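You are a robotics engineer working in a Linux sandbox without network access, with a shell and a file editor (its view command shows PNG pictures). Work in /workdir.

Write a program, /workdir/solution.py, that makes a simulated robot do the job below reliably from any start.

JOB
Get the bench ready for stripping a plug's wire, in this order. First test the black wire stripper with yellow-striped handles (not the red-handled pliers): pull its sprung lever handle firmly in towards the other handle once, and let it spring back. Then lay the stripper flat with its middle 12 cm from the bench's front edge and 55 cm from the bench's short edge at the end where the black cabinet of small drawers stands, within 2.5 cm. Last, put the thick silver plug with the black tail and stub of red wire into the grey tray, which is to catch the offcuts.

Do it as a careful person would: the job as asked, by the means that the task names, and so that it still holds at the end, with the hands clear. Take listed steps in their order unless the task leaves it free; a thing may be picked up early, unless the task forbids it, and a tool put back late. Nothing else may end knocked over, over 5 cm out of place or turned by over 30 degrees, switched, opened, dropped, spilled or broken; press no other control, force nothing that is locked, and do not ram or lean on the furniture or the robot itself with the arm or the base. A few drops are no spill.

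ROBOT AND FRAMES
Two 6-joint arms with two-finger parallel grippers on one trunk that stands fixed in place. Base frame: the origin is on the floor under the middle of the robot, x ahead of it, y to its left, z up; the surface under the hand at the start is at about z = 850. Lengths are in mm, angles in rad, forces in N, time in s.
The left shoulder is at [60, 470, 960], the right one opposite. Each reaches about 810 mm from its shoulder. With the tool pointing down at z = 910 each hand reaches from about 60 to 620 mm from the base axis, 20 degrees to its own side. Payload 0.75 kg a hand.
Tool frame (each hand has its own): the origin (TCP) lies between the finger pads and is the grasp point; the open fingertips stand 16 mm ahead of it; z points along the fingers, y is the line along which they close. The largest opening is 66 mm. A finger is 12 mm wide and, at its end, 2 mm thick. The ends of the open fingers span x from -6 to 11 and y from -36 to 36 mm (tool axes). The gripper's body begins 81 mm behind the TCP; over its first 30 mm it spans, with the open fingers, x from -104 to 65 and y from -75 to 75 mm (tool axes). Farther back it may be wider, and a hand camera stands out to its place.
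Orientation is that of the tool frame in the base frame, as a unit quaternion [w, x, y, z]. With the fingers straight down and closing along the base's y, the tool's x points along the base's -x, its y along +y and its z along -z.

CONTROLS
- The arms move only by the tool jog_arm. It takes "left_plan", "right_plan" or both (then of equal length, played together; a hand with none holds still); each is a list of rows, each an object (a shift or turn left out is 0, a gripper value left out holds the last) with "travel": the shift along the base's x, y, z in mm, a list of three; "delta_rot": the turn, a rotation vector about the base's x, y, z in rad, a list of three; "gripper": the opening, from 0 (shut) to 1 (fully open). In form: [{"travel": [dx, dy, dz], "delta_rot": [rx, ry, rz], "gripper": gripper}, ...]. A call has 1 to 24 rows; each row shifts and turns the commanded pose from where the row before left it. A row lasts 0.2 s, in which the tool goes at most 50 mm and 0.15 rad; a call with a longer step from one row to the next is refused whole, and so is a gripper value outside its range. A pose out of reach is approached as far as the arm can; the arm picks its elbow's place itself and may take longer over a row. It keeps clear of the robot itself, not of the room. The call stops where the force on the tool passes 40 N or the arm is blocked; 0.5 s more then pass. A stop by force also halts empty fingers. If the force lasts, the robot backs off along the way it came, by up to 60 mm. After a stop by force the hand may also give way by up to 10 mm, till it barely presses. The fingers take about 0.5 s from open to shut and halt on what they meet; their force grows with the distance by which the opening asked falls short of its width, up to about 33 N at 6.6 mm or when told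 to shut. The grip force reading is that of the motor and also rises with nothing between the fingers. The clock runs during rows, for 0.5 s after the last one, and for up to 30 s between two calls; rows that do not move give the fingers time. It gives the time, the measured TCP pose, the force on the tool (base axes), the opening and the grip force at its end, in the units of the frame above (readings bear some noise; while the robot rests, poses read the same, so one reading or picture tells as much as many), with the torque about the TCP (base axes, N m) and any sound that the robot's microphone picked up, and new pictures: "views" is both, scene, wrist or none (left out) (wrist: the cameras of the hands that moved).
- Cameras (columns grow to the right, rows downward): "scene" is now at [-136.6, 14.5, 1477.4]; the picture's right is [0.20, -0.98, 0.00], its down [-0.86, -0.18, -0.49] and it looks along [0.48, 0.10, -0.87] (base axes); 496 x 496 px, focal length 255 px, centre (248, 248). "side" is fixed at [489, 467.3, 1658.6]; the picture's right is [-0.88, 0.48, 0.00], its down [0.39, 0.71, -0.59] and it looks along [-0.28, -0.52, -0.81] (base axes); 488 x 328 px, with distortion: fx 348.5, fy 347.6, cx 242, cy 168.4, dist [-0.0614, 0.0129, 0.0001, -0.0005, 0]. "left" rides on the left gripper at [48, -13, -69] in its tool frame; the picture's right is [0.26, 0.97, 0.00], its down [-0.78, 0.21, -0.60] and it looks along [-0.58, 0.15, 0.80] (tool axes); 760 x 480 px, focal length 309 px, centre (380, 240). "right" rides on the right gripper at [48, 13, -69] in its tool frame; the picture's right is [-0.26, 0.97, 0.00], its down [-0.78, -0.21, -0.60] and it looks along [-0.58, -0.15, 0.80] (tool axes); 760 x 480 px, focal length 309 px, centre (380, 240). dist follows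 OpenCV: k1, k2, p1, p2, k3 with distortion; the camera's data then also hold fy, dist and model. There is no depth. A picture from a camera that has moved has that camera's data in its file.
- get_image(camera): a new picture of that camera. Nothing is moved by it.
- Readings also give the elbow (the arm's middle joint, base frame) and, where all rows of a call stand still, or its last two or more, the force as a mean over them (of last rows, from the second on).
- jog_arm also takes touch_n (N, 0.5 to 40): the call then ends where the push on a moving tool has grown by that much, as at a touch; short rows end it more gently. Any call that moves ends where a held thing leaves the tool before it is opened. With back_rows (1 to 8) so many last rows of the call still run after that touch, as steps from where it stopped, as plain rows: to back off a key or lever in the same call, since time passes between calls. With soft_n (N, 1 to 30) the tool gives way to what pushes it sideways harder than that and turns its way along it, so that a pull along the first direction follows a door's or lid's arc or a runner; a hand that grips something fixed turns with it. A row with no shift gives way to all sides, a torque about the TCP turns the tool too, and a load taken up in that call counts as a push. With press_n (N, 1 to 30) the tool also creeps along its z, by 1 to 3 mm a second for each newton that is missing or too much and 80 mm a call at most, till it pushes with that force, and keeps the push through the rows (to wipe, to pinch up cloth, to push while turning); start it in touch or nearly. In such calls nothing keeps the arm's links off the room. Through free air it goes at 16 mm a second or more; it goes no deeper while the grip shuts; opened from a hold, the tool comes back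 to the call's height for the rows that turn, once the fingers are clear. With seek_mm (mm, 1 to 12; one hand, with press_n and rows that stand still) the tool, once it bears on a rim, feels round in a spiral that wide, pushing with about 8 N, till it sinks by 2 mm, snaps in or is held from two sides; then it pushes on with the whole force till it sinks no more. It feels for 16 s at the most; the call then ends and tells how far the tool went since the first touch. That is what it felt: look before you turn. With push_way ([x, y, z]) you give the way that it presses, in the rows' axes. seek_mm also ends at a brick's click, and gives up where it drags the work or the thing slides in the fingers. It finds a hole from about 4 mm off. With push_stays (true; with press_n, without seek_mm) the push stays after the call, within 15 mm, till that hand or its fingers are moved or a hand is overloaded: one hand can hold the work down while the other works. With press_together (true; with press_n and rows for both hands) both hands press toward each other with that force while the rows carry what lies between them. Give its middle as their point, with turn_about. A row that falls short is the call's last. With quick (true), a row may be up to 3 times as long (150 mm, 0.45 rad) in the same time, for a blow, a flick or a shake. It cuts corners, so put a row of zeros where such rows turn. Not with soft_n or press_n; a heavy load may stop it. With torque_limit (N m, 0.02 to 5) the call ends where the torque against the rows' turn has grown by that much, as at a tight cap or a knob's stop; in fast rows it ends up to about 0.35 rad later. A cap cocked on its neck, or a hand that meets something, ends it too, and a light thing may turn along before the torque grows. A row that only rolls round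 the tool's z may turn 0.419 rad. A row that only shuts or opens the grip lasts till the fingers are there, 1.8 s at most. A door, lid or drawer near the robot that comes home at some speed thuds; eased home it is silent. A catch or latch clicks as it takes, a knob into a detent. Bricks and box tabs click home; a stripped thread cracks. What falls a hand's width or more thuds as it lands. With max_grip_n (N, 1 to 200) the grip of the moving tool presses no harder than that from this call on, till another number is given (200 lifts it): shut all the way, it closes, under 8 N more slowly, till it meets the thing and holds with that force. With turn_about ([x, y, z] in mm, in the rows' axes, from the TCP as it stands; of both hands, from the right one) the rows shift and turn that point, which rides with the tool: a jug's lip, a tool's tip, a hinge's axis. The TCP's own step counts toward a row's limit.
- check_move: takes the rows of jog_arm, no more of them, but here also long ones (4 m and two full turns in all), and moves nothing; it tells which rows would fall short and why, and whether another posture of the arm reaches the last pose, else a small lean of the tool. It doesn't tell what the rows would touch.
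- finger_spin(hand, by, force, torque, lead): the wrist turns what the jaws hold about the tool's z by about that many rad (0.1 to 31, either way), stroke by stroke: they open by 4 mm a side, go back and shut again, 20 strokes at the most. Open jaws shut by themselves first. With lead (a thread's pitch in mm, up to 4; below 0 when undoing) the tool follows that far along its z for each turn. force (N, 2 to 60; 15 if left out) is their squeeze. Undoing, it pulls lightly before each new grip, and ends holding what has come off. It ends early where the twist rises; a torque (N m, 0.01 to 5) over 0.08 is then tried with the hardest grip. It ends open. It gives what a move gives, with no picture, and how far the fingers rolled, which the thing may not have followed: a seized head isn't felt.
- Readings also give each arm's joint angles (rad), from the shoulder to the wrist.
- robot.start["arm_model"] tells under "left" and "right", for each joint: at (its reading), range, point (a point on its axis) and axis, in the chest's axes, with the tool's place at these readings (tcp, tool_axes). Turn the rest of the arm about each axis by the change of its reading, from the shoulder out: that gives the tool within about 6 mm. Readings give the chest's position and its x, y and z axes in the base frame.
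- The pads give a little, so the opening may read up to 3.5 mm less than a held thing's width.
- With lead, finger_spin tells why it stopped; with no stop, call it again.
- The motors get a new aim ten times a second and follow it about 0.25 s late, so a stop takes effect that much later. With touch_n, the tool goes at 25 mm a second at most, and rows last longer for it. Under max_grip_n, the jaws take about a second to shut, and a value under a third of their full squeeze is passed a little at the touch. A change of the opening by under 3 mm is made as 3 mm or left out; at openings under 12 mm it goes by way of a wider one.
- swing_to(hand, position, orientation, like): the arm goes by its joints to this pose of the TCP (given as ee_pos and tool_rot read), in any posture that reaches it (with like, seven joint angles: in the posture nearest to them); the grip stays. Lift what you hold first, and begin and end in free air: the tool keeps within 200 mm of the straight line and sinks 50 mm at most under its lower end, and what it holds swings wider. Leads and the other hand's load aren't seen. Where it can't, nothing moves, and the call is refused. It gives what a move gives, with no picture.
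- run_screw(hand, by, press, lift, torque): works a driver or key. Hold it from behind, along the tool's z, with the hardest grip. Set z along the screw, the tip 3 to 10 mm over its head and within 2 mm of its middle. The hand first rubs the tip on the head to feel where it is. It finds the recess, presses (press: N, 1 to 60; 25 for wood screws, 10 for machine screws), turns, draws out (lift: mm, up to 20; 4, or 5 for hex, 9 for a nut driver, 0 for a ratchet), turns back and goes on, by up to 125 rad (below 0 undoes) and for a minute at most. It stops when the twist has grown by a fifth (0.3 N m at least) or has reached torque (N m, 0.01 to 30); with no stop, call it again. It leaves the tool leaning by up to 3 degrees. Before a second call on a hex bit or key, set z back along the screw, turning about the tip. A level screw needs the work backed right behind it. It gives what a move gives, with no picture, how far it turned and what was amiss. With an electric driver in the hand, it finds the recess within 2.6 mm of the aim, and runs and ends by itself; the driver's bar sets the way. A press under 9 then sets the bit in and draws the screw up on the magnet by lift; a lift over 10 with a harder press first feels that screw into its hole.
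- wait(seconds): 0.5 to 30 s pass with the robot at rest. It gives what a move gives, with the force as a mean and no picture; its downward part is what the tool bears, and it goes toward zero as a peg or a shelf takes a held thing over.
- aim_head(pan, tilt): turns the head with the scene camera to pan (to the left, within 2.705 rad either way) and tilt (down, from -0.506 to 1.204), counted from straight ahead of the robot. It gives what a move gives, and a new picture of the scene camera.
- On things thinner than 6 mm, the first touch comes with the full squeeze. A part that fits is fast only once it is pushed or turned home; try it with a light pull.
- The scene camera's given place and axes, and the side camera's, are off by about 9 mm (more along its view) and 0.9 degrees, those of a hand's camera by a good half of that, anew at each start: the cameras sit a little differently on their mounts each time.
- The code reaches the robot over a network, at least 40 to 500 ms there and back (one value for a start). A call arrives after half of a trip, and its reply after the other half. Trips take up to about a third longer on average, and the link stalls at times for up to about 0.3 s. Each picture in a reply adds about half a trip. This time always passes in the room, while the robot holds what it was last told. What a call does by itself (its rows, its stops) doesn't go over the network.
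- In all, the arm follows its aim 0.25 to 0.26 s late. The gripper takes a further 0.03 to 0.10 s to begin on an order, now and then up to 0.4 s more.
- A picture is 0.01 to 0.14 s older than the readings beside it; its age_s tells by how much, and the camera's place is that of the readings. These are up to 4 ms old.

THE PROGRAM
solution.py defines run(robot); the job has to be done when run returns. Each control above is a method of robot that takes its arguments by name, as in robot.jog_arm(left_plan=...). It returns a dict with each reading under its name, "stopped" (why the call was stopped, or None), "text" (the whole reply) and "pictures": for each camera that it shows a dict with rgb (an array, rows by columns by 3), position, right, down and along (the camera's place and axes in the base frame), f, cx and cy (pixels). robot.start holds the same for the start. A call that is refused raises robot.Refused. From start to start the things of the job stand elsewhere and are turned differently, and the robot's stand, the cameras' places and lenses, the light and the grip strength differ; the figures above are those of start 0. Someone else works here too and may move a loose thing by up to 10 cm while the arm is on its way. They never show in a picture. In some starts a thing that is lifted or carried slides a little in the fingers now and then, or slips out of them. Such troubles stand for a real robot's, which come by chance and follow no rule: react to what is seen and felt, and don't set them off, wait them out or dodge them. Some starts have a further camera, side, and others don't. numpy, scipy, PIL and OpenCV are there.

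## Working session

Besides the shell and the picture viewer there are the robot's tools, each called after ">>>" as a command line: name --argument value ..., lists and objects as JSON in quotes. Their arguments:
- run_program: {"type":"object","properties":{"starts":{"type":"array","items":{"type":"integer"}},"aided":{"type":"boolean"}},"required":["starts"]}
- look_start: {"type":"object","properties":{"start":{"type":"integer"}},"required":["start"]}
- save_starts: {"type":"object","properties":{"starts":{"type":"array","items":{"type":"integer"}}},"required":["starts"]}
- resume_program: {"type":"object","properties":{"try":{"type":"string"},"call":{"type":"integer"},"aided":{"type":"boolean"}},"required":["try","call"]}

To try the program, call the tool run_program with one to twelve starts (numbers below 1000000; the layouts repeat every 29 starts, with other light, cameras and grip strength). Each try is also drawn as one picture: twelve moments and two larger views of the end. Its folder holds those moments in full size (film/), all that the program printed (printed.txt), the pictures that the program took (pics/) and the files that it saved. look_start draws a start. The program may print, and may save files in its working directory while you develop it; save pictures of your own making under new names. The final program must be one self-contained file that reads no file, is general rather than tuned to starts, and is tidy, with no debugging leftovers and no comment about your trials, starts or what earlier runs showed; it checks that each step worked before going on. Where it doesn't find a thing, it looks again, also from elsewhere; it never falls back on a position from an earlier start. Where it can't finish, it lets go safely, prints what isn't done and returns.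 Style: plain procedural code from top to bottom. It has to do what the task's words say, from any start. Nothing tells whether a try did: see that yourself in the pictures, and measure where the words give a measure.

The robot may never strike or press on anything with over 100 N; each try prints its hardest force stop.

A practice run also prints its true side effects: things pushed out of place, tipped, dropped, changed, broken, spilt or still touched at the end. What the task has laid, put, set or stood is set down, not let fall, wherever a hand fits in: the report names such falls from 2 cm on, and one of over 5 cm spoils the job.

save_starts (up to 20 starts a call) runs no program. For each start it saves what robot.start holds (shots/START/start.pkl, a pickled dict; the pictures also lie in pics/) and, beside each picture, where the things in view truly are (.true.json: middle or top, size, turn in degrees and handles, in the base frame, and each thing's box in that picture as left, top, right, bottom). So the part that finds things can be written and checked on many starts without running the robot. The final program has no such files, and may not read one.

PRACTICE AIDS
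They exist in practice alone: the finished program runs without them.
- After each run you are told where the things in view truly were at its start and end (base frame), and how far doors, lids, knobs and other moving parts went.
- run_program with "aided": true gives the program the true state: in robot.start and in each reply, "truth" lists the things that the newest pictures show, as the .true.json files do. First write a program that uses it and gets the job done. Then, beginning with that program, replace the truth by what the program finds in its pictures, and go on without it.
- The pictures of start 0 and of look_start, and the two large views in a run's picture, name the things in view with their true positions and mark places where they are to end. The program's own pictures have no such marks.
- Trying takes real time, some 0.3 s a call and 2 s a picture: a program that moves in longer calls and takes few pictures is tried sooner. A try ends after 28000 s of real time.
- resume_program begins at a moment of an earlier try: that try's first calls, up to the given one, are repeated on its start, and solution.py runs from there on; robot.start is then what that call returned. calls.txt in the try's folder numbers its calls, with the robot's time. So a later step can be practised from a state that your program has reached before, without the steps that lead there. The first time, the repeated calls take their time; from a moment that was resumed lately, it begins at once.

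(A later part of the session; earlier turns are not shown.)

View /workdir/runs/010_start104/film.png

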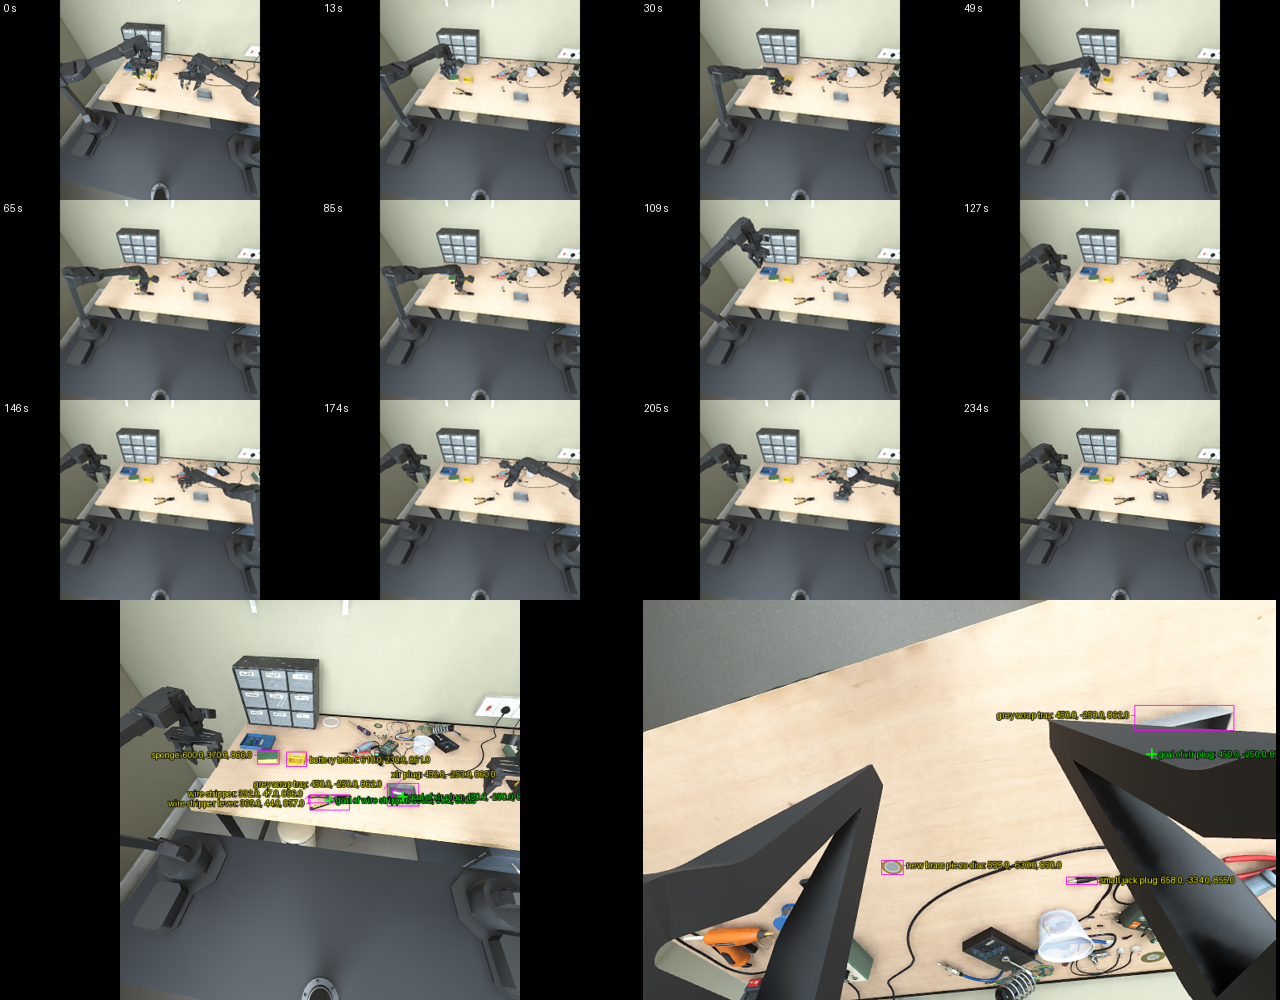

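>>> run_program --starts '[110,111,112,113,114,115,116,117,118,119]'

```text
start 110: the program ran to its end; ended at 177 s after 119 calls; force stops 0; side effects: none; picture: runs/011_start110/film.png
truly, at the start (base frame, mm): wire stripper lever middle [415.0, 244.0, 857.0], turned to -0.0 degrees (shut 0.0, open 11.0); wire stripper middle [436.0, 236.0, 856.0], turned -90.0 degrees; workbench front strip top [410.0, -300.0, 850.0], turned -90.0 degrees; xlr plug middle [519.0, -130.0, 858.0], turned 2.0 degrees; grey scrap tray top [450.0, -250.0, 851.0], turned -90.0 degrees; grey scrap tray middle [450.0, -250.0, 862.0], turned -90.0 degrees; sprung tester contact middle [590.0, 255.0, 868.0], slid to -0.0 (shut 0.0, open 3.0); battery tester middle [610.0, 230.0, 861.0], turned -90.0 degrees; sponge middle [600.0, 370.0, 866.0]; usb plug middle [629.0, -179.0, 854.0], turned 52.0 degrees; pliers arm middle [677.0, -62.0, 854.0], turned to -0.0 degrees (shut 0.0, open 30.0); usb lead middle [694.0, -140.0, 853.0]; mini usb plug middle [655.0, -263.0, 854.0], turned -16.0 degrees; long-nose pliers middle [701.0, -46.0, 854.0], turned -90.0 degrees; small clear bag middle [697.0, -196.0, 850.0], its own corners [[664.0, -149.0, 850.0], [667.0, -245.0, 850.0], [729.0, -244.0, 850.0], [726.0, -148.0, 850.0]], 100% lying open; soldering iron middle [711.0, -65.0, 871.0], turned 137.0 degrees
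truly, at the end (base frame, mm): wire stripper lever middle [369.0, 41.0, 857.0], turned to -0.0 degrees (shut 0.0, open 11.0); wire stripper middle [392.0, 44.0, 856.0], turned -64.0 degrees; workbench front strip top [410.0, -300.0, 850.0], turned -90.0 degrees; xlr plug middle [445.0, -238.0, 860.0], turned 85.0 degrees; grey scrap tray top [443.0, -252.0, 851.0], turned -91.0 degrees; grey scrap tray middle [443.0, -252.0, 862.0], turned -91.0 degrees; sponge middle [600.0, 370.0, 866.0]; new brass piezo disc middle [555.0, -630.0, 850.0], turned -90.0 degrees; sprung tester contact middle [590.0, 255.0, 868.0], slid to -0.0 (shut 0.0, open 3.0); battery tester middle [610.0, 230.0, 861.0], turned -90.0 degrees; small jack plug middle [658.0, -334.0, 855.0], turned -97.0 degrees
truly, parts that move: wire stripper lever turns from 0 (shut) to 11 (open) degrees: -0 at the start, -0 to 11 on the way, -0 at the end; sprung tester contact slides from 0 (shut) to 3 (open) mm: -0 at the start, -0 to -0 on the way, -0 at the end; pliers arm turns from 0 (shut) to 30 (open) degrees: -0 at the start, -0 to -0 on the way, -0 at the end; recorder record key slides from 0 (shut) to 1 (open) mm: -0 at the start, -0 to -0 on the way, -0 at the end; recorder power key slides from 0 (shut) to 1 (open) mm: -0 at the start, -0 to -0 on the way, -0 at the end; recorder file key slides from 0 (shut) to 1 (open) mm: -0 at the start, -0 to -0 on the way, -0 at the end; recorder gain minus key slides from 0 (shut) to 1 (open) mm: -0 at the start, -0 to -0 on the way, -0 at the end; recorder mark key slides from 0 (shut) to 1 (open) mm: -0 at the start, -0 to -0 on the way, -0 at the end

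start 111: the program ran to its end; ended at 290 s after 162 calls; force stops 0; side effects: none; picture: runs/011_start111/film.png
truly, at the start (base frame, mm): wire stripper lever middle [297.0, 260.0, 857.0], turned to -0.0 degrees (shut 0.0, open 11.0); wire stripper middle [318.0, 252.0, 856.0], turned -90.0 degrees; workbench front strip top [410.0, -300.0, 850.0], turned -90.0 degrees; xlr plug middle [532.0, 8.0, 858.0], turned 80.0 degrees; grey scrap tray top [450.0, -250.0, 851.0], turned -90.0 degrees; grey scrap tray middle [450.0, -250.0, 862.0], turned -90.0 degrees; usb plug middle [629.0, -179.0, 854.0], turned 52.0 degrees; sprung tester contact middle [590.0, 255.0, 868.0], slid to -0.0 (shut 0.0, open 3.0); pliers arm middle [677.0, -62.0, 854.0], turned to -0.0 degrees (shut 0.0, open 30.0); battery tester middle [610.0, 230.0, 861.0], turned -90.0 degrees; usb lead middle [694.0, -140.0, 853.0]; mini usb plug middle [655.0, -263.0, 854.0], turned -16.0 degrees; long-nose pliers middle [701.0, -46.0, 854.0], turned -90.0 degrees; small clear bag middle [697.0, -196.0, 850.0], its own corners [[664.0, -149.0, 850.0], [667.0, -245.0, 850.0], [729.0, -244.0, 850.0], [726.0, -148.0, 850.0]], 100% lying open; sponge middle [600.0, 370.0, 866.0]; soldering iron middle [711.0, -65.0, 871.0], turned 137.0 degrees
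truly, at the end (base frame, mm): wire stripper lever middle [364.0, 42.0, 857.0], turned to -0.0 degrees (shut 0.0, open 11.0); wire stripper middle [386.0, 45.0, 856.0], turned -65.0 degrees; workbench front strip top [410.0, -300.0, 850.0], turned -90.0 degrees; xlr plug middle [532.0, 8.0, 858.0], turned 80.0 degrees; grey scrap tray top [450.0, -250.0, 851.0], turned -90.0 degrees; grey scrap tray middle [450.0, -250.0, 862.0], turned -90.0 degrees; sponge middle [600.0, 370.0, 866.0]; new brass piezo disc middle [555.0, -630.0, 850.0], turned -90.0 degrees; small jack plug middle [658.0, -334.0, 855.0], turned -97.0 degrees; battery tester middle [610.0, 230.0, 861.0], turned -90.0 degrees
truly, parts that move: wire stripper lever turns from 0 (shut) to 11 (open) degrees: -0 at the start, -0 to 11 on the way, -0 at the end; sprung tester contact slides from 0 (shut) to 3 (open) mm: -0 at the start, -0 to -0 on the way, -0 at the end; pliers arm turns from 0 (shut) to 30 (open) degrees: -0 at the start, -0 to -0 on the way, -0 at the end; recorder record key slides from 0 (shut) to 1 (open) mm: -0 at the start, -0 to -0 on the way, -0 at the end; recorder power key slides from 0 (shut) to 1 (open) mm: -0 at the start, -0 to -0 on the way, -0 at the end; recorder file key slides from 0 (shut) to 1 (open) mm: -0 at the start, -0 to -0 on the way, -0 at the end; recorder gain minus key slides from 0 (shut) to 1 (open) mm: -0 at the start, -0 to -0 on the way, -0 at the end; recorder mark key slides from 0 (shut) to 1 (open) mm: -0 at the start, -0 to -0 on the way, -0 at the end
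Not done: putting the plug into the tray
Not done: checking the stripper's place at the end

start 112: the program ran to its end; ended at 215 s after 119 calls; force stops 0; side effects: none; picture: runs/011_start112/film.png
truly, at the start (base frame, mm): wire stripper lever middle [258.0, 219.0, 857.0], turned to -0.0 degrees (shut 0.0, open 11.0); wire stripper middle [279.0, 211.0, 856.0], turned -90.0 degrees; workbench front strip top [360.0, -350.0, 850.0], turned -90.0 degrees; xlr plug middle [430.0, -196.0, 858.0], turned 166.0 degrees; grey scrap tray top [400.0, -300.0, 851.0], turned -90.0 degrees; grey scrap tray middle [400.0, -300.0, 862.0], turned -90.0 degrees; usb plug middle [579.0, -229.0, 854.0], turned 52.0 degrees; sprung tester contact middle [540.0, 205.0, 868.0], slid to -0.0 (shut 0.0, open 3.0); battery tester middle [560.0, 180.0, 861.0], turned -90.0 degrees; pliers arm middle [627.0, -112.0, 854.0], turned to -0.0 degrees (shut 0.0, open 30.0); mini usb plug middle [605.0, -313.0, 854.0], turned -16.0 degrees; usb lead middle [644.0, -190.0, 853.0]; small clear bag middle [647.0, -246.0, 850.0], its own corners [[614.0, -199.0, 850.0], [617.0, -295.0, 850.0], [679.0, -294.0, 850.0], [676.0, -198.0, 850.0]], 100% lying open; long-nose pliers middle [651.0, -96.0, 854.0], turned -90.0 degrees; sponge middle [550.0, 320.0, 866.0]; small jack plug middle [608.0, -384.0, 855.0], turned -97.0 degrees
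truly, at the end (base frame, mm): wire stripper lever middle [318.0, -3.0, 857.0], turned to -0.0 degrees (shut 0.0, open 11.0); wire stripper middle [340.0, 2.0, 856.0], turned -59.0 degrees; workbench front strip top [360.0, -350.0, 850.0], turned -90.0 degrees; xlr plug middle [403.0, -303.0, 860.0], turned -97.0 degrees; grey scrap tray top [400.0, -300.0, 851.0], turned -90.0 degrees; grey scrap tray middle [400.0, -300.0, 862.0], turned -90.0 degrees; sponge middle [550.0, 320.0, 866.0]; small jack plug middle [608.0, -384.0, 855.0], turned -97.0 degrees; new brass piezo disc middle [505.0, -680.0, 850.0], turned -90.0 degrees; mini usb plug middle [605.0, -313.0, 854.0], turned -16.0 degrees; usb plug middle [579.0, -229.0, 854.0], turned 52.0 degrees; green battery cell middle [665.0, 452.0, 859.0], turned 0.0 degrees; purple battery cell middle [665.0, 422.0, 859.0], turned 0.0 degrees; white battery cell middle [665.0, 392.0, 859.0], turned 0.0 degrees; blue parts tray middle [665.0, 410.0, 861.0], turned -90.0 degrees; battery tester middle [560.0, 180.0, 861.0], turned -90.0 degrees
truly, parts that move: wire stripper lever turns from 0 (shut) to 11 (open) degrees: -0 at the start, -0 to 11 on the way, -0 at the end; sprung tester contact slides from 0 (shut) to 3 (open) mm: -0 at the start, -0 to -0 on the way, -0 at the end; pliers arm turns from 0 (shut) to 30 (open) degrees: -0 at the start, -0 to -0 on the way, -0 at the end; recorder record key slides from 0 (shut) to 1 (open) mm: -0 at the start, -0 to -0 on the way, -0 at the end; recorder power key slides from 0 (shut) to 1 (open) mm: -0 at the start, -0 to -0 on the way, -0 at the end; recorder file key slides from 0 (shut) to 1 (open) mm: -0 at the start, -0 to -0 on the way, -0 at the end; recorder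 gain minus key slides from 0 (shut) to 1 (open) mm: -0 at the start, -0 to -0 on the way, -0 at the end; recorder mark key slides from 0 (shut) to 1 (open) mm: -0 at the start, -0 to -0 on the way, -0 at the end

start 113: the program ran to its end; ended at 275 s after 162 calls; force stops 0; side effects: none; picture: runs/011_start113/film.png
truly, at the start (base frame, mm): wire stripper lever middle [318.0, 253.0, 857.0], turned to -0.0 degrees (shut 0.0, open 11.0); wire stripper middle [339.0, 245.0, 856.0], turned -90.0 degrees; workbench front strip top [410.0, -300.0, 850.0], turned -90.0 degrees; xlr plug middle [521.0, -83.0, 858.0], turned 133.0 degrees; grey scrap tray top [450.0, -250.0, 851.0], turned -90.0 degrees; grey scrap tray middle [450.0, -250.0, 862.0], turned -90.0 degrees; sprung tester contact middle [590.0, 255.0, 868.0], slid to -0.0 (shut 0.0, open 3.0); battery tester middle [610.0, 230.0, 861.0], turned -90.0 degrees; sponge middle [600.0, 370.0, 866.0]; usb plug middle [629.0, -179.0, 854.0], turned 52.0 degrees
truly, at the end (base frame, mm): wire stripper lever middle [362.0, 38.0, 857.0], turned to -0.0 degrees (shut 0.0, open 11.0); wire stripper middle [384.0, 42.0, 856.0], turned -61.0 degrees; workbench front strip top [410.0, -300.0, 850.0], turned -90.0 degrees; xlr plug middle [437.0, -253.0, 860.0], turned -84.0 degrees; grey scrap tray top [451.0, -250.0, 851.0], turned -90.0 degrees; grey scrap tray middle [451.0, -250.0, 862.0], turned -90.0 degrees; sponge middle [600.0, 370.0, 866.0]; new brass piezo disc middle [555.0, -630.0, 850.0], turned -90.0 degrees; small jack plug middle [658.0, -334.0, 855.0], turned -97.0 degrees; battery tester middle [610.0, 230.0, 861.0], turned -90.0 degrees; mini usb plug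 middle [655.0, -263.0, 854.0], turned -16.0 degrees
truly, parts that move: wire stripper lever turns from 0 (shut) to 11 (open) degrees: -0 at the start, -0 to 11 on the way, -0 at the end; sprung tester contact slides from 0 (shut) to 3 (open) mm: -0 at the start, -0 to -0 on the way, -0 at the end; pliers arm turns from 0 (shut) to 30 (open) degrees: -0 at the start, -0 to -0 on the way, -0 at the end; recorder record key slides from 0 (shut) to 1 (open) mm: -0 at the start, -0 to -0 on the way, -0 at the end; recorder power key slides from 0 (shut) to 1 (open) mm: -0 at the start, -0 to -0 on the way, -0 at the end; recorder file key slides from 0 (shut) to 1 (open) mm: -0 at the start, -0 to -0 on the way, -0 at the end; recorder gain minus key slides from 0 (shut) to 1 (open) mm: -0 at the start, -0 to -0 on the way, -0 at the end; recorder mark key slides from 0 (shut) to 1 (open) mm: -0 at the start, -0 to -0 on the way, -0 at the end

start 114: the program ran to its end; ended at 145 s after 104 calls; force stops 0; side effects: none; picture: runs/011_start114/film.png
truly, at the start (base frame, mm): wire stripper lever middle [388.0, 312.0, 857.0], turned to -0.0 degrees (shut 0.0, open 11.0); wire stripper middle [409.0, 304.0, 856.0], turned -90.0 degrees; workbench front strip top [360.0, -250.0, 850.0], turned -90.0 degrees; xlr plug middle [330.0, -69.0, 858.0], turned 29.0 degrees; grey scrap tray top [400.0, -200.0, 851.0], turned -90.0 degrees; grey scrap tray middle [400.0, -200.0, 862.0], turned -90.0 degrees; sprung tester contact middle [540.0, 305.0, 868.0], slid to -0.0 (shut 0.0, open 3.0); usb plug middle [579.0, -129.0, 854.0], turned 52.0 degrees; battery tester middle [560.0, 280.0, 861.0], turned -90.0 degrees; pliers arm middle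 [627.0, -12.0, 854.0], turned to -0.0 degrees (shut 0.0, open 30.0); sponge middle [550.0, 420.0, 866.0]; mini usb plug middle [605.0, -213.0, 854.0], turned -16.0 degrees; usb lead middle [644.0, -90.0, 853.0]; small clear bag middle [647.0, -146.0, 850.0], its own corners [[614.0, -99.0, 850.0], [617.0, -195.0, 850.0], [679.0, -194.0, 850.0], [676.0, -98.0, 850.0]], 100% lying open; long-nose pliers middle [651.0, 4.0, 854.0], turned -90.0 degrees; small jack plug middle [608.0, -284.0, 855.0], turned -97.0 degrees
truly, at the end (base frame, mm): wire stripper lever middle [321.0, 95.0, 857.0], turned to -0.0 degrees (shut 0.0, open 11.0); wire stripper middle [343.0, 99.0, 856.0], turned -61.0 degrees; workbench front strip top [360.0, -250.0, 850.0], turned -90.0 degrees; xlr plug middle [402.0, -191.0, 860.0], turned 86.0 degrees; grey scrap tray top [401.0, -199.0, 851.0], turned -90.0 degrees; sponge middle [550.0, 420.0, 866.0]; new brass piezo disc middle [505.0, -580.0, 850.0], turned -90.0 degrees; grey scrap tray middle [401.0, -199.0, 862.0], turned -90.0 degrees; battery tester middle [560.0, 280.0, 861.0], turned -90.0 degrees; brass tip cleaner middle [525.0, -710.0, 859.0], turned -90.0 degrees; small jack plug middle [608.0, -284.0, 855.0], turned -97.0 degrees; tip cleaner tray middle [525.0, -710.0, 854.0], turned -90.0 degrees; blue parts tray middle [665.0, 510.0, 861.0], turned -90.0 degrees; mini usb plug middle [605.0, -213.0, 854.0], turned -16.0 degrees; soldering iron cord middle [700.0, -462.0, 856.0]
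truly, parts that move: wire stripper lever turns from 0 (shut) to 11 (open) degrees: -0 at the start, -0 to 11 on the way, -0 at the end; sprung tester contact slides from 0 (shut) to 3 (open) mm: -0 at the start, -0 to -0 on the way, -0 at the end; pliers arm turns from 0 (shut) to 30 (open) degrees: -0 at the start, -0 to -0 on the way, -0 at the end; recorder record key slides from 0 (shut) to 1 (open) mm: -0 at the start, -0 to -0 on the way, -0 at the end; recorder power key slides from 0 (shut) to 1 (open) mm: -0 at the start, -0 to -0 on the way, -0 at the end; recorder file key slides from 0 (shut) to 1 (open) mm: -0 at the start, -0 to -0 on the way, -0 at the end; recorder gain minus key slides from 0 (shut) to 1 (open) mm: -0 at the start, -0 to -0 on the way, -0 at the end; recorder mark key slides from 0 (shut) to 1 (open) mm: -0 at the start, -0 to -0 on the way, -0 at the end

start 115: the program ran to its end; ended at 197 s after 144 calls; force stops 0; side effects: none; picture: runs/011_start115/film.png
truly, at the start (base frame, mm): wire stripper lever middle [421.0, 212.0, 857.0], turned to -0.0 degrees (shut 0.0, open 11.0); wire stripper middle [442.0, 204.0, 856.0], turned -90.0 degrees; workbench front strip top [360.0, -350.0, 850.0], turned -90.0 degrees; xlr plug middle [404.0, -196.0, 858.0], turned 21.0 degrees; grey scrap tray top [400.0, -300.0, 851.0], turned -90.0 degrees; grey scrap tray middle [400.0, -300.0, 862.0], turned -90.0 degrees; sprung tester contact middle [540.0, 205.0, 868.0], slid to -0.0 (shut 0.0, open 3.0); battery tester middle [560.0, 180.0, 861.0], turned -90.0 degrees; usb plug middle [579.0, -229.0, 854.0], turned 52.0 degrees; sponge middle [550.0, 320.0, 866.0]; pliers arm middle [627.0, -112.0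, 854.0], turned to -0.0 degrees (shut 0.0, open 30.0); usb lead middle [644.0, -190.0, 853.0]; long-nose pliers middle [651.0, -96.0, 854.0], turned -90.0 degrees; mini usb plug middle [605.0, -313.0, 854.0], turned -16.0 degrees; small clear bag middle [647.0, -246.0, 850.0], its own corners [[614.0, -199.0, 850.0], [617.0, -295.0, 850.0], [679.0, -294.0, 850.0], [676.0, -198.0, 850.0]], 100% lying open; soldering iron middle [661.0, -115.0, 871.0], turned 137.0 degrees
truly, at the end (base frame, mm): wire stripper lever middle [311.0, -10.0, 857.0], turned to -0.0 degrees (shut 0.0, open 11.0); wire stripper middle [333.0, -8.0, 856.0], turned -65.0 degrees; workbench front strip top [360.0, -350.0, 850.0], turned -90.0 degrees; xlr plug middle [405.0, -298.0, 860.0], turned 88.0 degrees; grey scrap tray top [403.0, -297.0, 851.0], turned -90.0 degrees; grey scrap tray middle [403.0, -297.0, 862.0], turned -90.0 degrees; sponge middle [550.0, 320.0, 866.0]; small jack plug middle [608.0, -384.0, 855.0], turned -97.0 degrees; new brass piezo disc middle [505.0, -680.0, 850.0], turned -90.0 degrees; mini usb plug middle [605.0, -313.0, 854.0], turned -16.0 degrees; usb plug middle [579.0, -229.0, 854.0], turned 52.0 degrees; green battery cell middle [665.0, 452.0, 859.0], turned 0.0 degrees; purple battery cell middle [665.0, 422.0, 859.0], turned 0.0 degrees; white battery cell middle [665.0, 392.0, 859.0], turned 0.0 degrees; blue parts tray middle [665.0, 410.0, 861.0], turned -90.0 degrees; battery tester middle [560.0, 180.0, 861.0], turned -90.0 degrees
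truly, parts that move: wire stripper lever turns from 0 (shut) to 11 (open) degrees: -0 at the start, -0 to 11 on the way, -0 at the end; sprung tester contact slides from 0 (shut) to 3 (open) mm: -0 at the start, -0 to -0 on the way, -0 at the end; pliers arm turns from 0 (shut) to 30 (open) degrees: -0 at the start, -0 to -0 on the way, -0 at the end; recorder record key slides from 0 (shut) to 1 (open) mm: -0 at the start, -0 to -0 on the way, -0 at the end; recorder power key slides from 0 (shut) to 1 (open) mm: -0 at the start, -0 to -0 on the way, -0 at the end; recorder file key slides from 0 (shut) to 1 (open) mm: -0 at the start, -0 to -0 on the way, -0 at the end; recorder gain minus key slides from 0 (shut) to 1 (open) mm: -0 at the start, -0 to -0 on the way, -0 at the end; recorder mark key slides from 0 (shut) to 1 (open) mm: -0 at the start, -0 to -0 on the way, -0 at the end

start 116: the program ran to its end; ended at 164 s after 105 calls; force stops 0; side effects: none; picture: runs/011_start116/film.png
truly, at the start (base frame, mm): wire stripper lever middle [298.0, 240.0, 857.0], turned to -0.0 degrees (shut 0.0, open 11.0); wire stripper middle [319.0, 232.0, 856.0], turned -90.0 degrees; workbench front strip top [360.0, -300.0, 850.0], turned -90.0 degrees; xlr plug middle [473.0, -140.0, 858.0], turned 98.0 degrees; grey scrap tray top [400.0, -250.0, 851.0], turned -90.0 degrees; grey scrap tray middle [400.0, -250.0, 862.0], turned -90.0 degrees; usb plug middle [579.0, -179.0, 854.0], turned 52.0 degrees; sprung tester contact middle [540.0, 255.0, 868.0], slid to -0.0 (shut 0.0, open 3.0); battery tester middle [560.0, 230.0, 861.0], turned -90.0 degrees; pliers arm middle [627.0, -62.0, 854.0], turned to -0.0 degrees (shut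 0.0, open 30.0); usb lead middle [644.0, -140.0, 853.0]; mini usb plug middle [605.0, -263.0, 854.0], turned -16.0 degrees; long-nose pliers middle [651.0, -46.0, 854.0], turned -90.0 degrees; sponge middle [550.0, 370.0, 866.0]; small clear bag middle [647.0, -196.0, 850.0], its own corners [[614.0, -149.0, 850.0], [617.0, -245.0, 850.0], [679.0, -244.0, 850.0], [676.0, -148.0, 850.0]], 100% lying open; soldering iron middle [661.0, -65.0, 871.0], turned 137.0 degrees
truly, at the end (base frame, mm): wire stripper lever middle [319.0, 47.0, 857.0], turned to -0.0 degrees (shut 0.0, open 11.0); wire stripper middle [342.0, 48.0, 856.0], turned -68.0 degrees; workbench front strip top [360.0, -300.0, 850.0], turned -90.0 degrees; xlr plug middle [403.0, -248.0, 860.0], turned 82.0 degrees; grey scrap tray top [402.0, -251.0, 851.0], turned -90.0 degrees; grey scrap tray middle [402.0, -251.0, 862.0], turned -90.0 degrees; sponge middle [550.0, 370.0, 866.0]; new brass piezo disc middle [505.0, -630.0, 850.0], turned -90.0 degrees; sprung tester contact middle [540.0, 255.0, 868.0], slid to -0.0 (shut 0.0, open 3.0); small jack plug middle [608.0, -334.0, 855.0], turned -97.0 degrees; battery tester middle [560.0, 230.0, 861.0], turned -90.0 degrees; white battery cell middle [665.0, 442.0, 859.0], turned 0.0 degrees; purple battery cell middle [665.0, 472.0, 859.0], turned 0.0 degrees; blue parts tray middle [665.0, 460.0, 861.0], turned -90.0 degrees; brass tip cleaner middle [525.0, -760.0, 859.0], turned -90.0 degrees; tip cleaner tray middle [525.0, -760.0, 854.0], turned -90.0 degrees
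truly, parts that move: wire stripper lever turns from 0 (shut) to 11 (open) degrees: -0 at the start, -0 to 11 on the way, -0 at the end; sprung tester contact slides from 0 (shut) to 3 (open) mm: -0 at the start, -0 to -0 on the way, -0 at the end; pliers arm turns from 0 (shut) to 30 (open) degrees: -0 at the start, -0 to -0 on the way, -0 at the end; recorder record key slides from 0 (shut) to 1 (open) mm: -0 at the start, -0 to -0 on the way, -0 at the end; recorder power key slides from 0 (shut) to 1 (open) mm: -0 at the start, -0 to -0 on the way, -0 at the end; recorder file key slides from 0 (shut) to 1 (open) mm: -0 at the start, -0 to -0 on the way, -0 at the end; recorder gain minus key slides from 0 (shut) to 1 (open) mm: -0 at the start, -0 to -0 on the way, -0 at the end; recorder mark key slides from 0 (shut) to 1 (open) mm: -0 at the start, -0 to -0 on the way, -0 at the end

start 117: the program ran to its end; ended at 173 s after 122 calls; force stops 0; side effects: none; picture: runs/011_start117/film.png
truly, at the start (base frame, mm): wire stripper lever middle [339.0, 275.0, 857.0], turned to -0.0 degrees (shut 0.0, open 11.0); wire stripper middle [360.0, 267.0, 856.0], turned -90.0 degrees; workbench front strip top [360.0, -300.0, 850.0], turned -90.0 degrees; xlr plug middle [409.0, -130.0, 858.0], turned 99.0 degrees; grey scrap tray top [400.0, -250.0, 851.0], turned -90.0 degrees; grey scrap tray middle [400.0, -250.0, 862.0], turned -90.0 degrees; sprung tester contact middle [540.0, 255.0, 868.0], slid to -0.0 (shut 0.0, open 3.0); battery tester middle [560.0, 230.0, 861.0], turned -90.0 degrees; usb plug middle [579.0, -179.0, 854.0], turned 52.0 degrees; sponge middle [550.0, 370.0, 866.0]; pliers arm middle [627.0, -62.0,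 854.0], turned to -0.0 degrees (shut 0.0, open 30.0); mini usb plug middle [605.0, -263.0, 854.0], turned -16.0 degrees; usb lead middle [644.0, -140.0, 853.0]; long-nose pliers middle [651.0, -46.0, 854.0], turned -90.0 degrees; small clear bag middle [647.0, -197.0, 850.0], its own corners [[614.0, -149.0, 850.0], [617.0, -245.0, 850.0], [679.0, -244.0, 850.0], [676.0, -148.0, 850.0]], 100% lying open
truly, at the end (base frame, mm): wire stripper lever middle [315.0, 46.0, 857.0], turned to -0.0 degrees (shut 0.0, open 11.0); wire stripper middle [338.0, 48.0, 856.0], turned -66.0 degrees; workbench front strip top [360.0, -300.0, 850.0], turned -90.0 degrees; xlr plug middle [409.0, -247.0, 860.0], turned 87.0 degrees; grey scrap tray top [400.0, -250.0, 851.0], turned -90.0 degrees; grey scrap tray middle [400.0, -250.0, 862.0], turned -90.0 degrees; sponge middle [550.0, 370.0, 866.0]; new brass piezo disc middle [505.0, -630.0, 850.0], turned -90.0 degrees; small jack plug middle [608.0, -334.0, 855.0], turned -97.0 degrees; battery tester middle [560.0, 230.0, 861.0], turned -90.0 degrees; mini usb plug middle [605.0, -263.0, 854.0], turned -16.0 degrees; white battery cell middle [665.0, 442.0, 859.0], turned 0.0 degrees; purple battery cell middle [665.0, 472.0, 859.0], turned 0.0 degrees; blue parts tray middle [665.0, 460.0, 861.0], turned -90.0 degrees; green battery cell middle [665.0, 502.0, 859.0], turned 0.0 degrees; usb plug middle [579.0, -179.0, 854.0], turned 52.0 degrees
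truly, parts that move: wire stripper lever turns from 0 (shut) to 11 (open) degrees: -0 at the start, -0 to 11 on the way, -0 at the end; sprung tester contact slides from 0 (shut) to 3 (open) mm: -0 at the start, -0 to -0 on the way, -0 at the end; pliers arm turns from 0 (shut) to 30 (open) degrees: -0 at the start, -0 to -0 on the way, -0 at the end; recorder record key slides from 0 (shut) to 1 (open) mm: -0 at the start, -0 to -0 on the way, -0 at the end; recorder power key slides from 0 (shut) to 1 (open) mm: -0 at the start, -0 to -0 on the way, -0 at the end; recorder file key slides from 0 (shut) to 1 (open) mm: -0 at the start, -0 to -0 on the way, -0 at the end; recorder gain minus key slides from 0 (shut) to 1 (open) mm: -0 at the start, -0 to -0 on the way, -0 at the end; recorder mark key slides from 0 (shut) to 1 (open) mm: -0 at the start, -0 to -0 on the way, -0 at the end

start 118: the program ran to its end; ended at 257 s after 169 calls; force stops 0; side effects: none; picture: runs/011_start118/film.png
truly, at the start (base frame, mm): wire stripper lever middle [314.0, 296.0, 857.0], turned to -0.0 degrees (shut 0.0, open 11.0); wire stripper middle [335.0, 288.0, 856.0], turned -90.0 degrees; workbench front strip top [360.0, -250.0, 850.0], turned -90.0 degrees; xlr plug middle [280.0, -88.0, 858.0], turned -60.0 degrees; grey scrap tray top [400.0, -200.0, 851.0], turned -90.0 degrees; grey scrap tray middle [400.0, -200.0, 862.0], turned -90.0 degrees; sprung tester contact middle [540.0, 305.0, 868.0], slid to -0.0 (shut 0.0, open 3.0); battery tester middle [560.0, 280.0, 861.0], turned -90.0 degrees; usb plug middle [579.0, -129.0, 854.0], turned 52.0 degrees; sponge middle [550.0, 420.0, 866.0]; pliers arm middle [627.0, -12.0,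 854.0], turned to -0.0 degrees (shut 0.0, open 30.0); usb lead middle [644.0, -90.0, 853.0]; mini usb plug middle [605.0, -213.0, 854.0], turned -16.0 degrees; small clear bag middle [647.0, -147.0, 850.0], its own corners [[614.0, -99.0, 850.0], [617.0, -195.0, 850.0], [679.0, -194.0, 850.0], [676.0, -98.0, 850.0]], 100% lying open; long-nose pliers middle [651.0, 4.0, 854.0], turned -90.0 degrees; soldering iron middle [661.0, -15.0, 871.0], turned 137.0 degrees
truly, at the end (base frame, mm): wire stripper lever middle [315.0, 93.0, 857.0], turned to -0.0 degrees (shut 0.0, open 11.0); wire stripper middle [338.0, 95.0, 856.0], turned -65.0 degrees; workbench front strip top [360.0, -250.0, 850.0], turned -90.0 degrees; xlr plug middle [404.0, -200.0, 860.0], turned -92.0 degrees; grey scrap tray top [400.0, -200.0, 851.0], turned -90.0 degrees; sponge middle [550.0, 420.0, 866.0]; new brass piezo disc middle [505.0, -580.0, 850.0], turned -90.0 degrees; grey scrap tray middle [400.0, -200.0, 862.0], turned -90.0 degrees; battery tester middle [560.0, 280.0, 861.0], turned -90.0 degrees; small jack plug middle [608.0, -284.0, 855.0], turned -97.0 degrees; brass tip cleaner middle [525.0, -710.0, 859.0], turned -90.0 degrees; tip cleaner tray middle [525.0, -710.0, 854.0], turned -90.0 degrees; blue parts tray middle [665.0, 510.0, 861.0], turned -90.0 degrees; green battery cell middle [665.0, 552.0, 859.0], turned 0.0 degrees; mini usb plug middle [605.0, -213.0, 854.0], turned -16.0 degrees; soldering iron cord middle [700.0, -462.0, 856.0]
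truly, parts that move: wire stripper lever turns from 0 (shut) to 11 (open) degrees: -0 at the start, -0 to 11 on the way, -0 at the end; sprung tester contact slides from 0 (shut) to 3 (open) mm: -0 at the start, -0 to -0 on the way, -0 at the end; pliers arm turns from 0 (shut) to 30 (open) degrees: -0 at the start, -0 to -0 on the way, -0 at the end; recorder power key slides from 0 (shut) to 1 (open) mm: -0 at the start, -0 to -0 on the way, -0 at the end; recorder file key slides from 0 (shut) to 1 (open) mm: -0 at the start, -0 to -0 on the way, -0 at the end; recorder gain minus key slides from 0 (shut) to 1 (open) mm: -0 at the start, -0 to -0 on the way, -0 at the end; recorder record key slides from 0 (shut) to 1 (open) mm: -0 at the start, -0 to -0 on the way, -0 at the end

start 119: the program ran to its end; ended at 159 s after 106 calls; force stops 0; side effects: none; picture: runs/011_start119/film.png
truly, at the start (base frame, mm): wire stripper lever middle [329.0, 317.0, 857.0], turned to -0.0 degrees (shut 0.0, open 11.0); wire stripper middle [350.0, 309.0, 856.0], turned -90.0 degrees; workbench front strip top [360.0, -250.0, 850.0], turned -90.0 degrees; xlr plug middle [316.0, -49.0, 858.0], turned 65.0 degrees; grey scrap tray top [400.0, -200.0, 851.0], turned -90.0 degrees; grey scrap tray middle [400.0, -200.0, 862.0], turned -90.0 degrees; usb plug middle [579.0, -129.0, 854.0], turned 52.0 degrees; sprung tester contact middle [540.0, 305.0, 868.0], slid to -0.0 (shut 0.0, open 3.0); battery tester middle [560.0, 280.0, 861.0], turned -90.0 degrees; pliers arm middle [627.0, -12.0, 854.0], turned to -0.0 degrees (shut 0.0, open 30.0); mini usb plug middle [605.0, -213.0, 854.0], turned -16.0 degrees; usb lead middle [644.0, -90.0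, 853.0]; small clear bag middle [647.0, -147.0, 850.0], its own corners [[614.0, -99.0, 850.0], [617.0, -195.0, 850.0], [679.0, -194.0, 850.0], [676.0, -98.0, 850.0]], 100% lying open; long-nose pliers middle [651.0, 4.0, 854.0], turned -90.0 degrees; sponge middle [550.0, 420.0, 866.0]; small jack plug middle [608.0, -284.0, 855.0], turned -97.0 degrees
truly, at the end (base frame, mm): wire stripper lever middle [310.0, 93.0, 857.0], turned to -0.0 degrees (shut 0.0, open 11.0); wire stripper middle [333.0, 96.0, 856.0], turned -63.0 degrees; workbench front strip top [360.0, -250.0, 850.0], turned -90.0 degrees; xlr plug middle [395.0, -199.0, 860.0], turned 81.0 degrees; grey scrap tray top [401.0, -201.0, 851.0], turned -90.0 degrees; sponge middle [550.0, 420.0, 866.0]; new brass piezo disc middle [505.0, -580.0, 850.0], turned -90.0 degrees; grey scrap tray middle [401.0, -201.0, 862.0], turned -90.0 degrees; sprung tester contact middle [540.0, 305.0, 868.0], slid to -0.0 (shut 0.0, open 3.0); battery tester middle [560.0, 280.0, 861.0], turned -90.0 degrees; brass tip cleaner middle [525.0, -710.0, 859.0], turned -90.0 degrees; tip cleaner tray middle [525.0, -710.0, 854.0], turned -90.0 degrees; blue parts tray middle [665.0, 510.0, 861.0], turned -90.0 degrees; soldering iron cord middle [700.0, -462.0, 856.0]
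truly, parts that move: wire stripper lever turns from 0 (shut) to 11 (open) degrees: -0 at the start, -0 to 11 on the way, -0 at the end; sprung tester contact slides from 0 (shut) to 3 (open) mm: -0 at the start, -0 to -0 on the way, -0 at the end; pliers arm turns from 0 (shut) to 30 (open) degrees: -0 at the start, -0 to -0 on the way, -0 at the end; recorder power key slides from 0 (shut) to 1 (open) mm: -0 at the start, -0 to -0 on the way, -0 at the end; recorder file key slides from 0 (shut) to 1 (open) mm: -0 at the start, -0 to -0 on the way, -0 at the end; recorder gain minus key slides from 0 (shut) to 1 (open) mm: -0 at the start, -0 to -0 on the way, -0 at the end; recorder mark key slides from 0 (shut) to 1 (open) mm: -0 at the start, -0 to -0 on the way, -0 at the end
```

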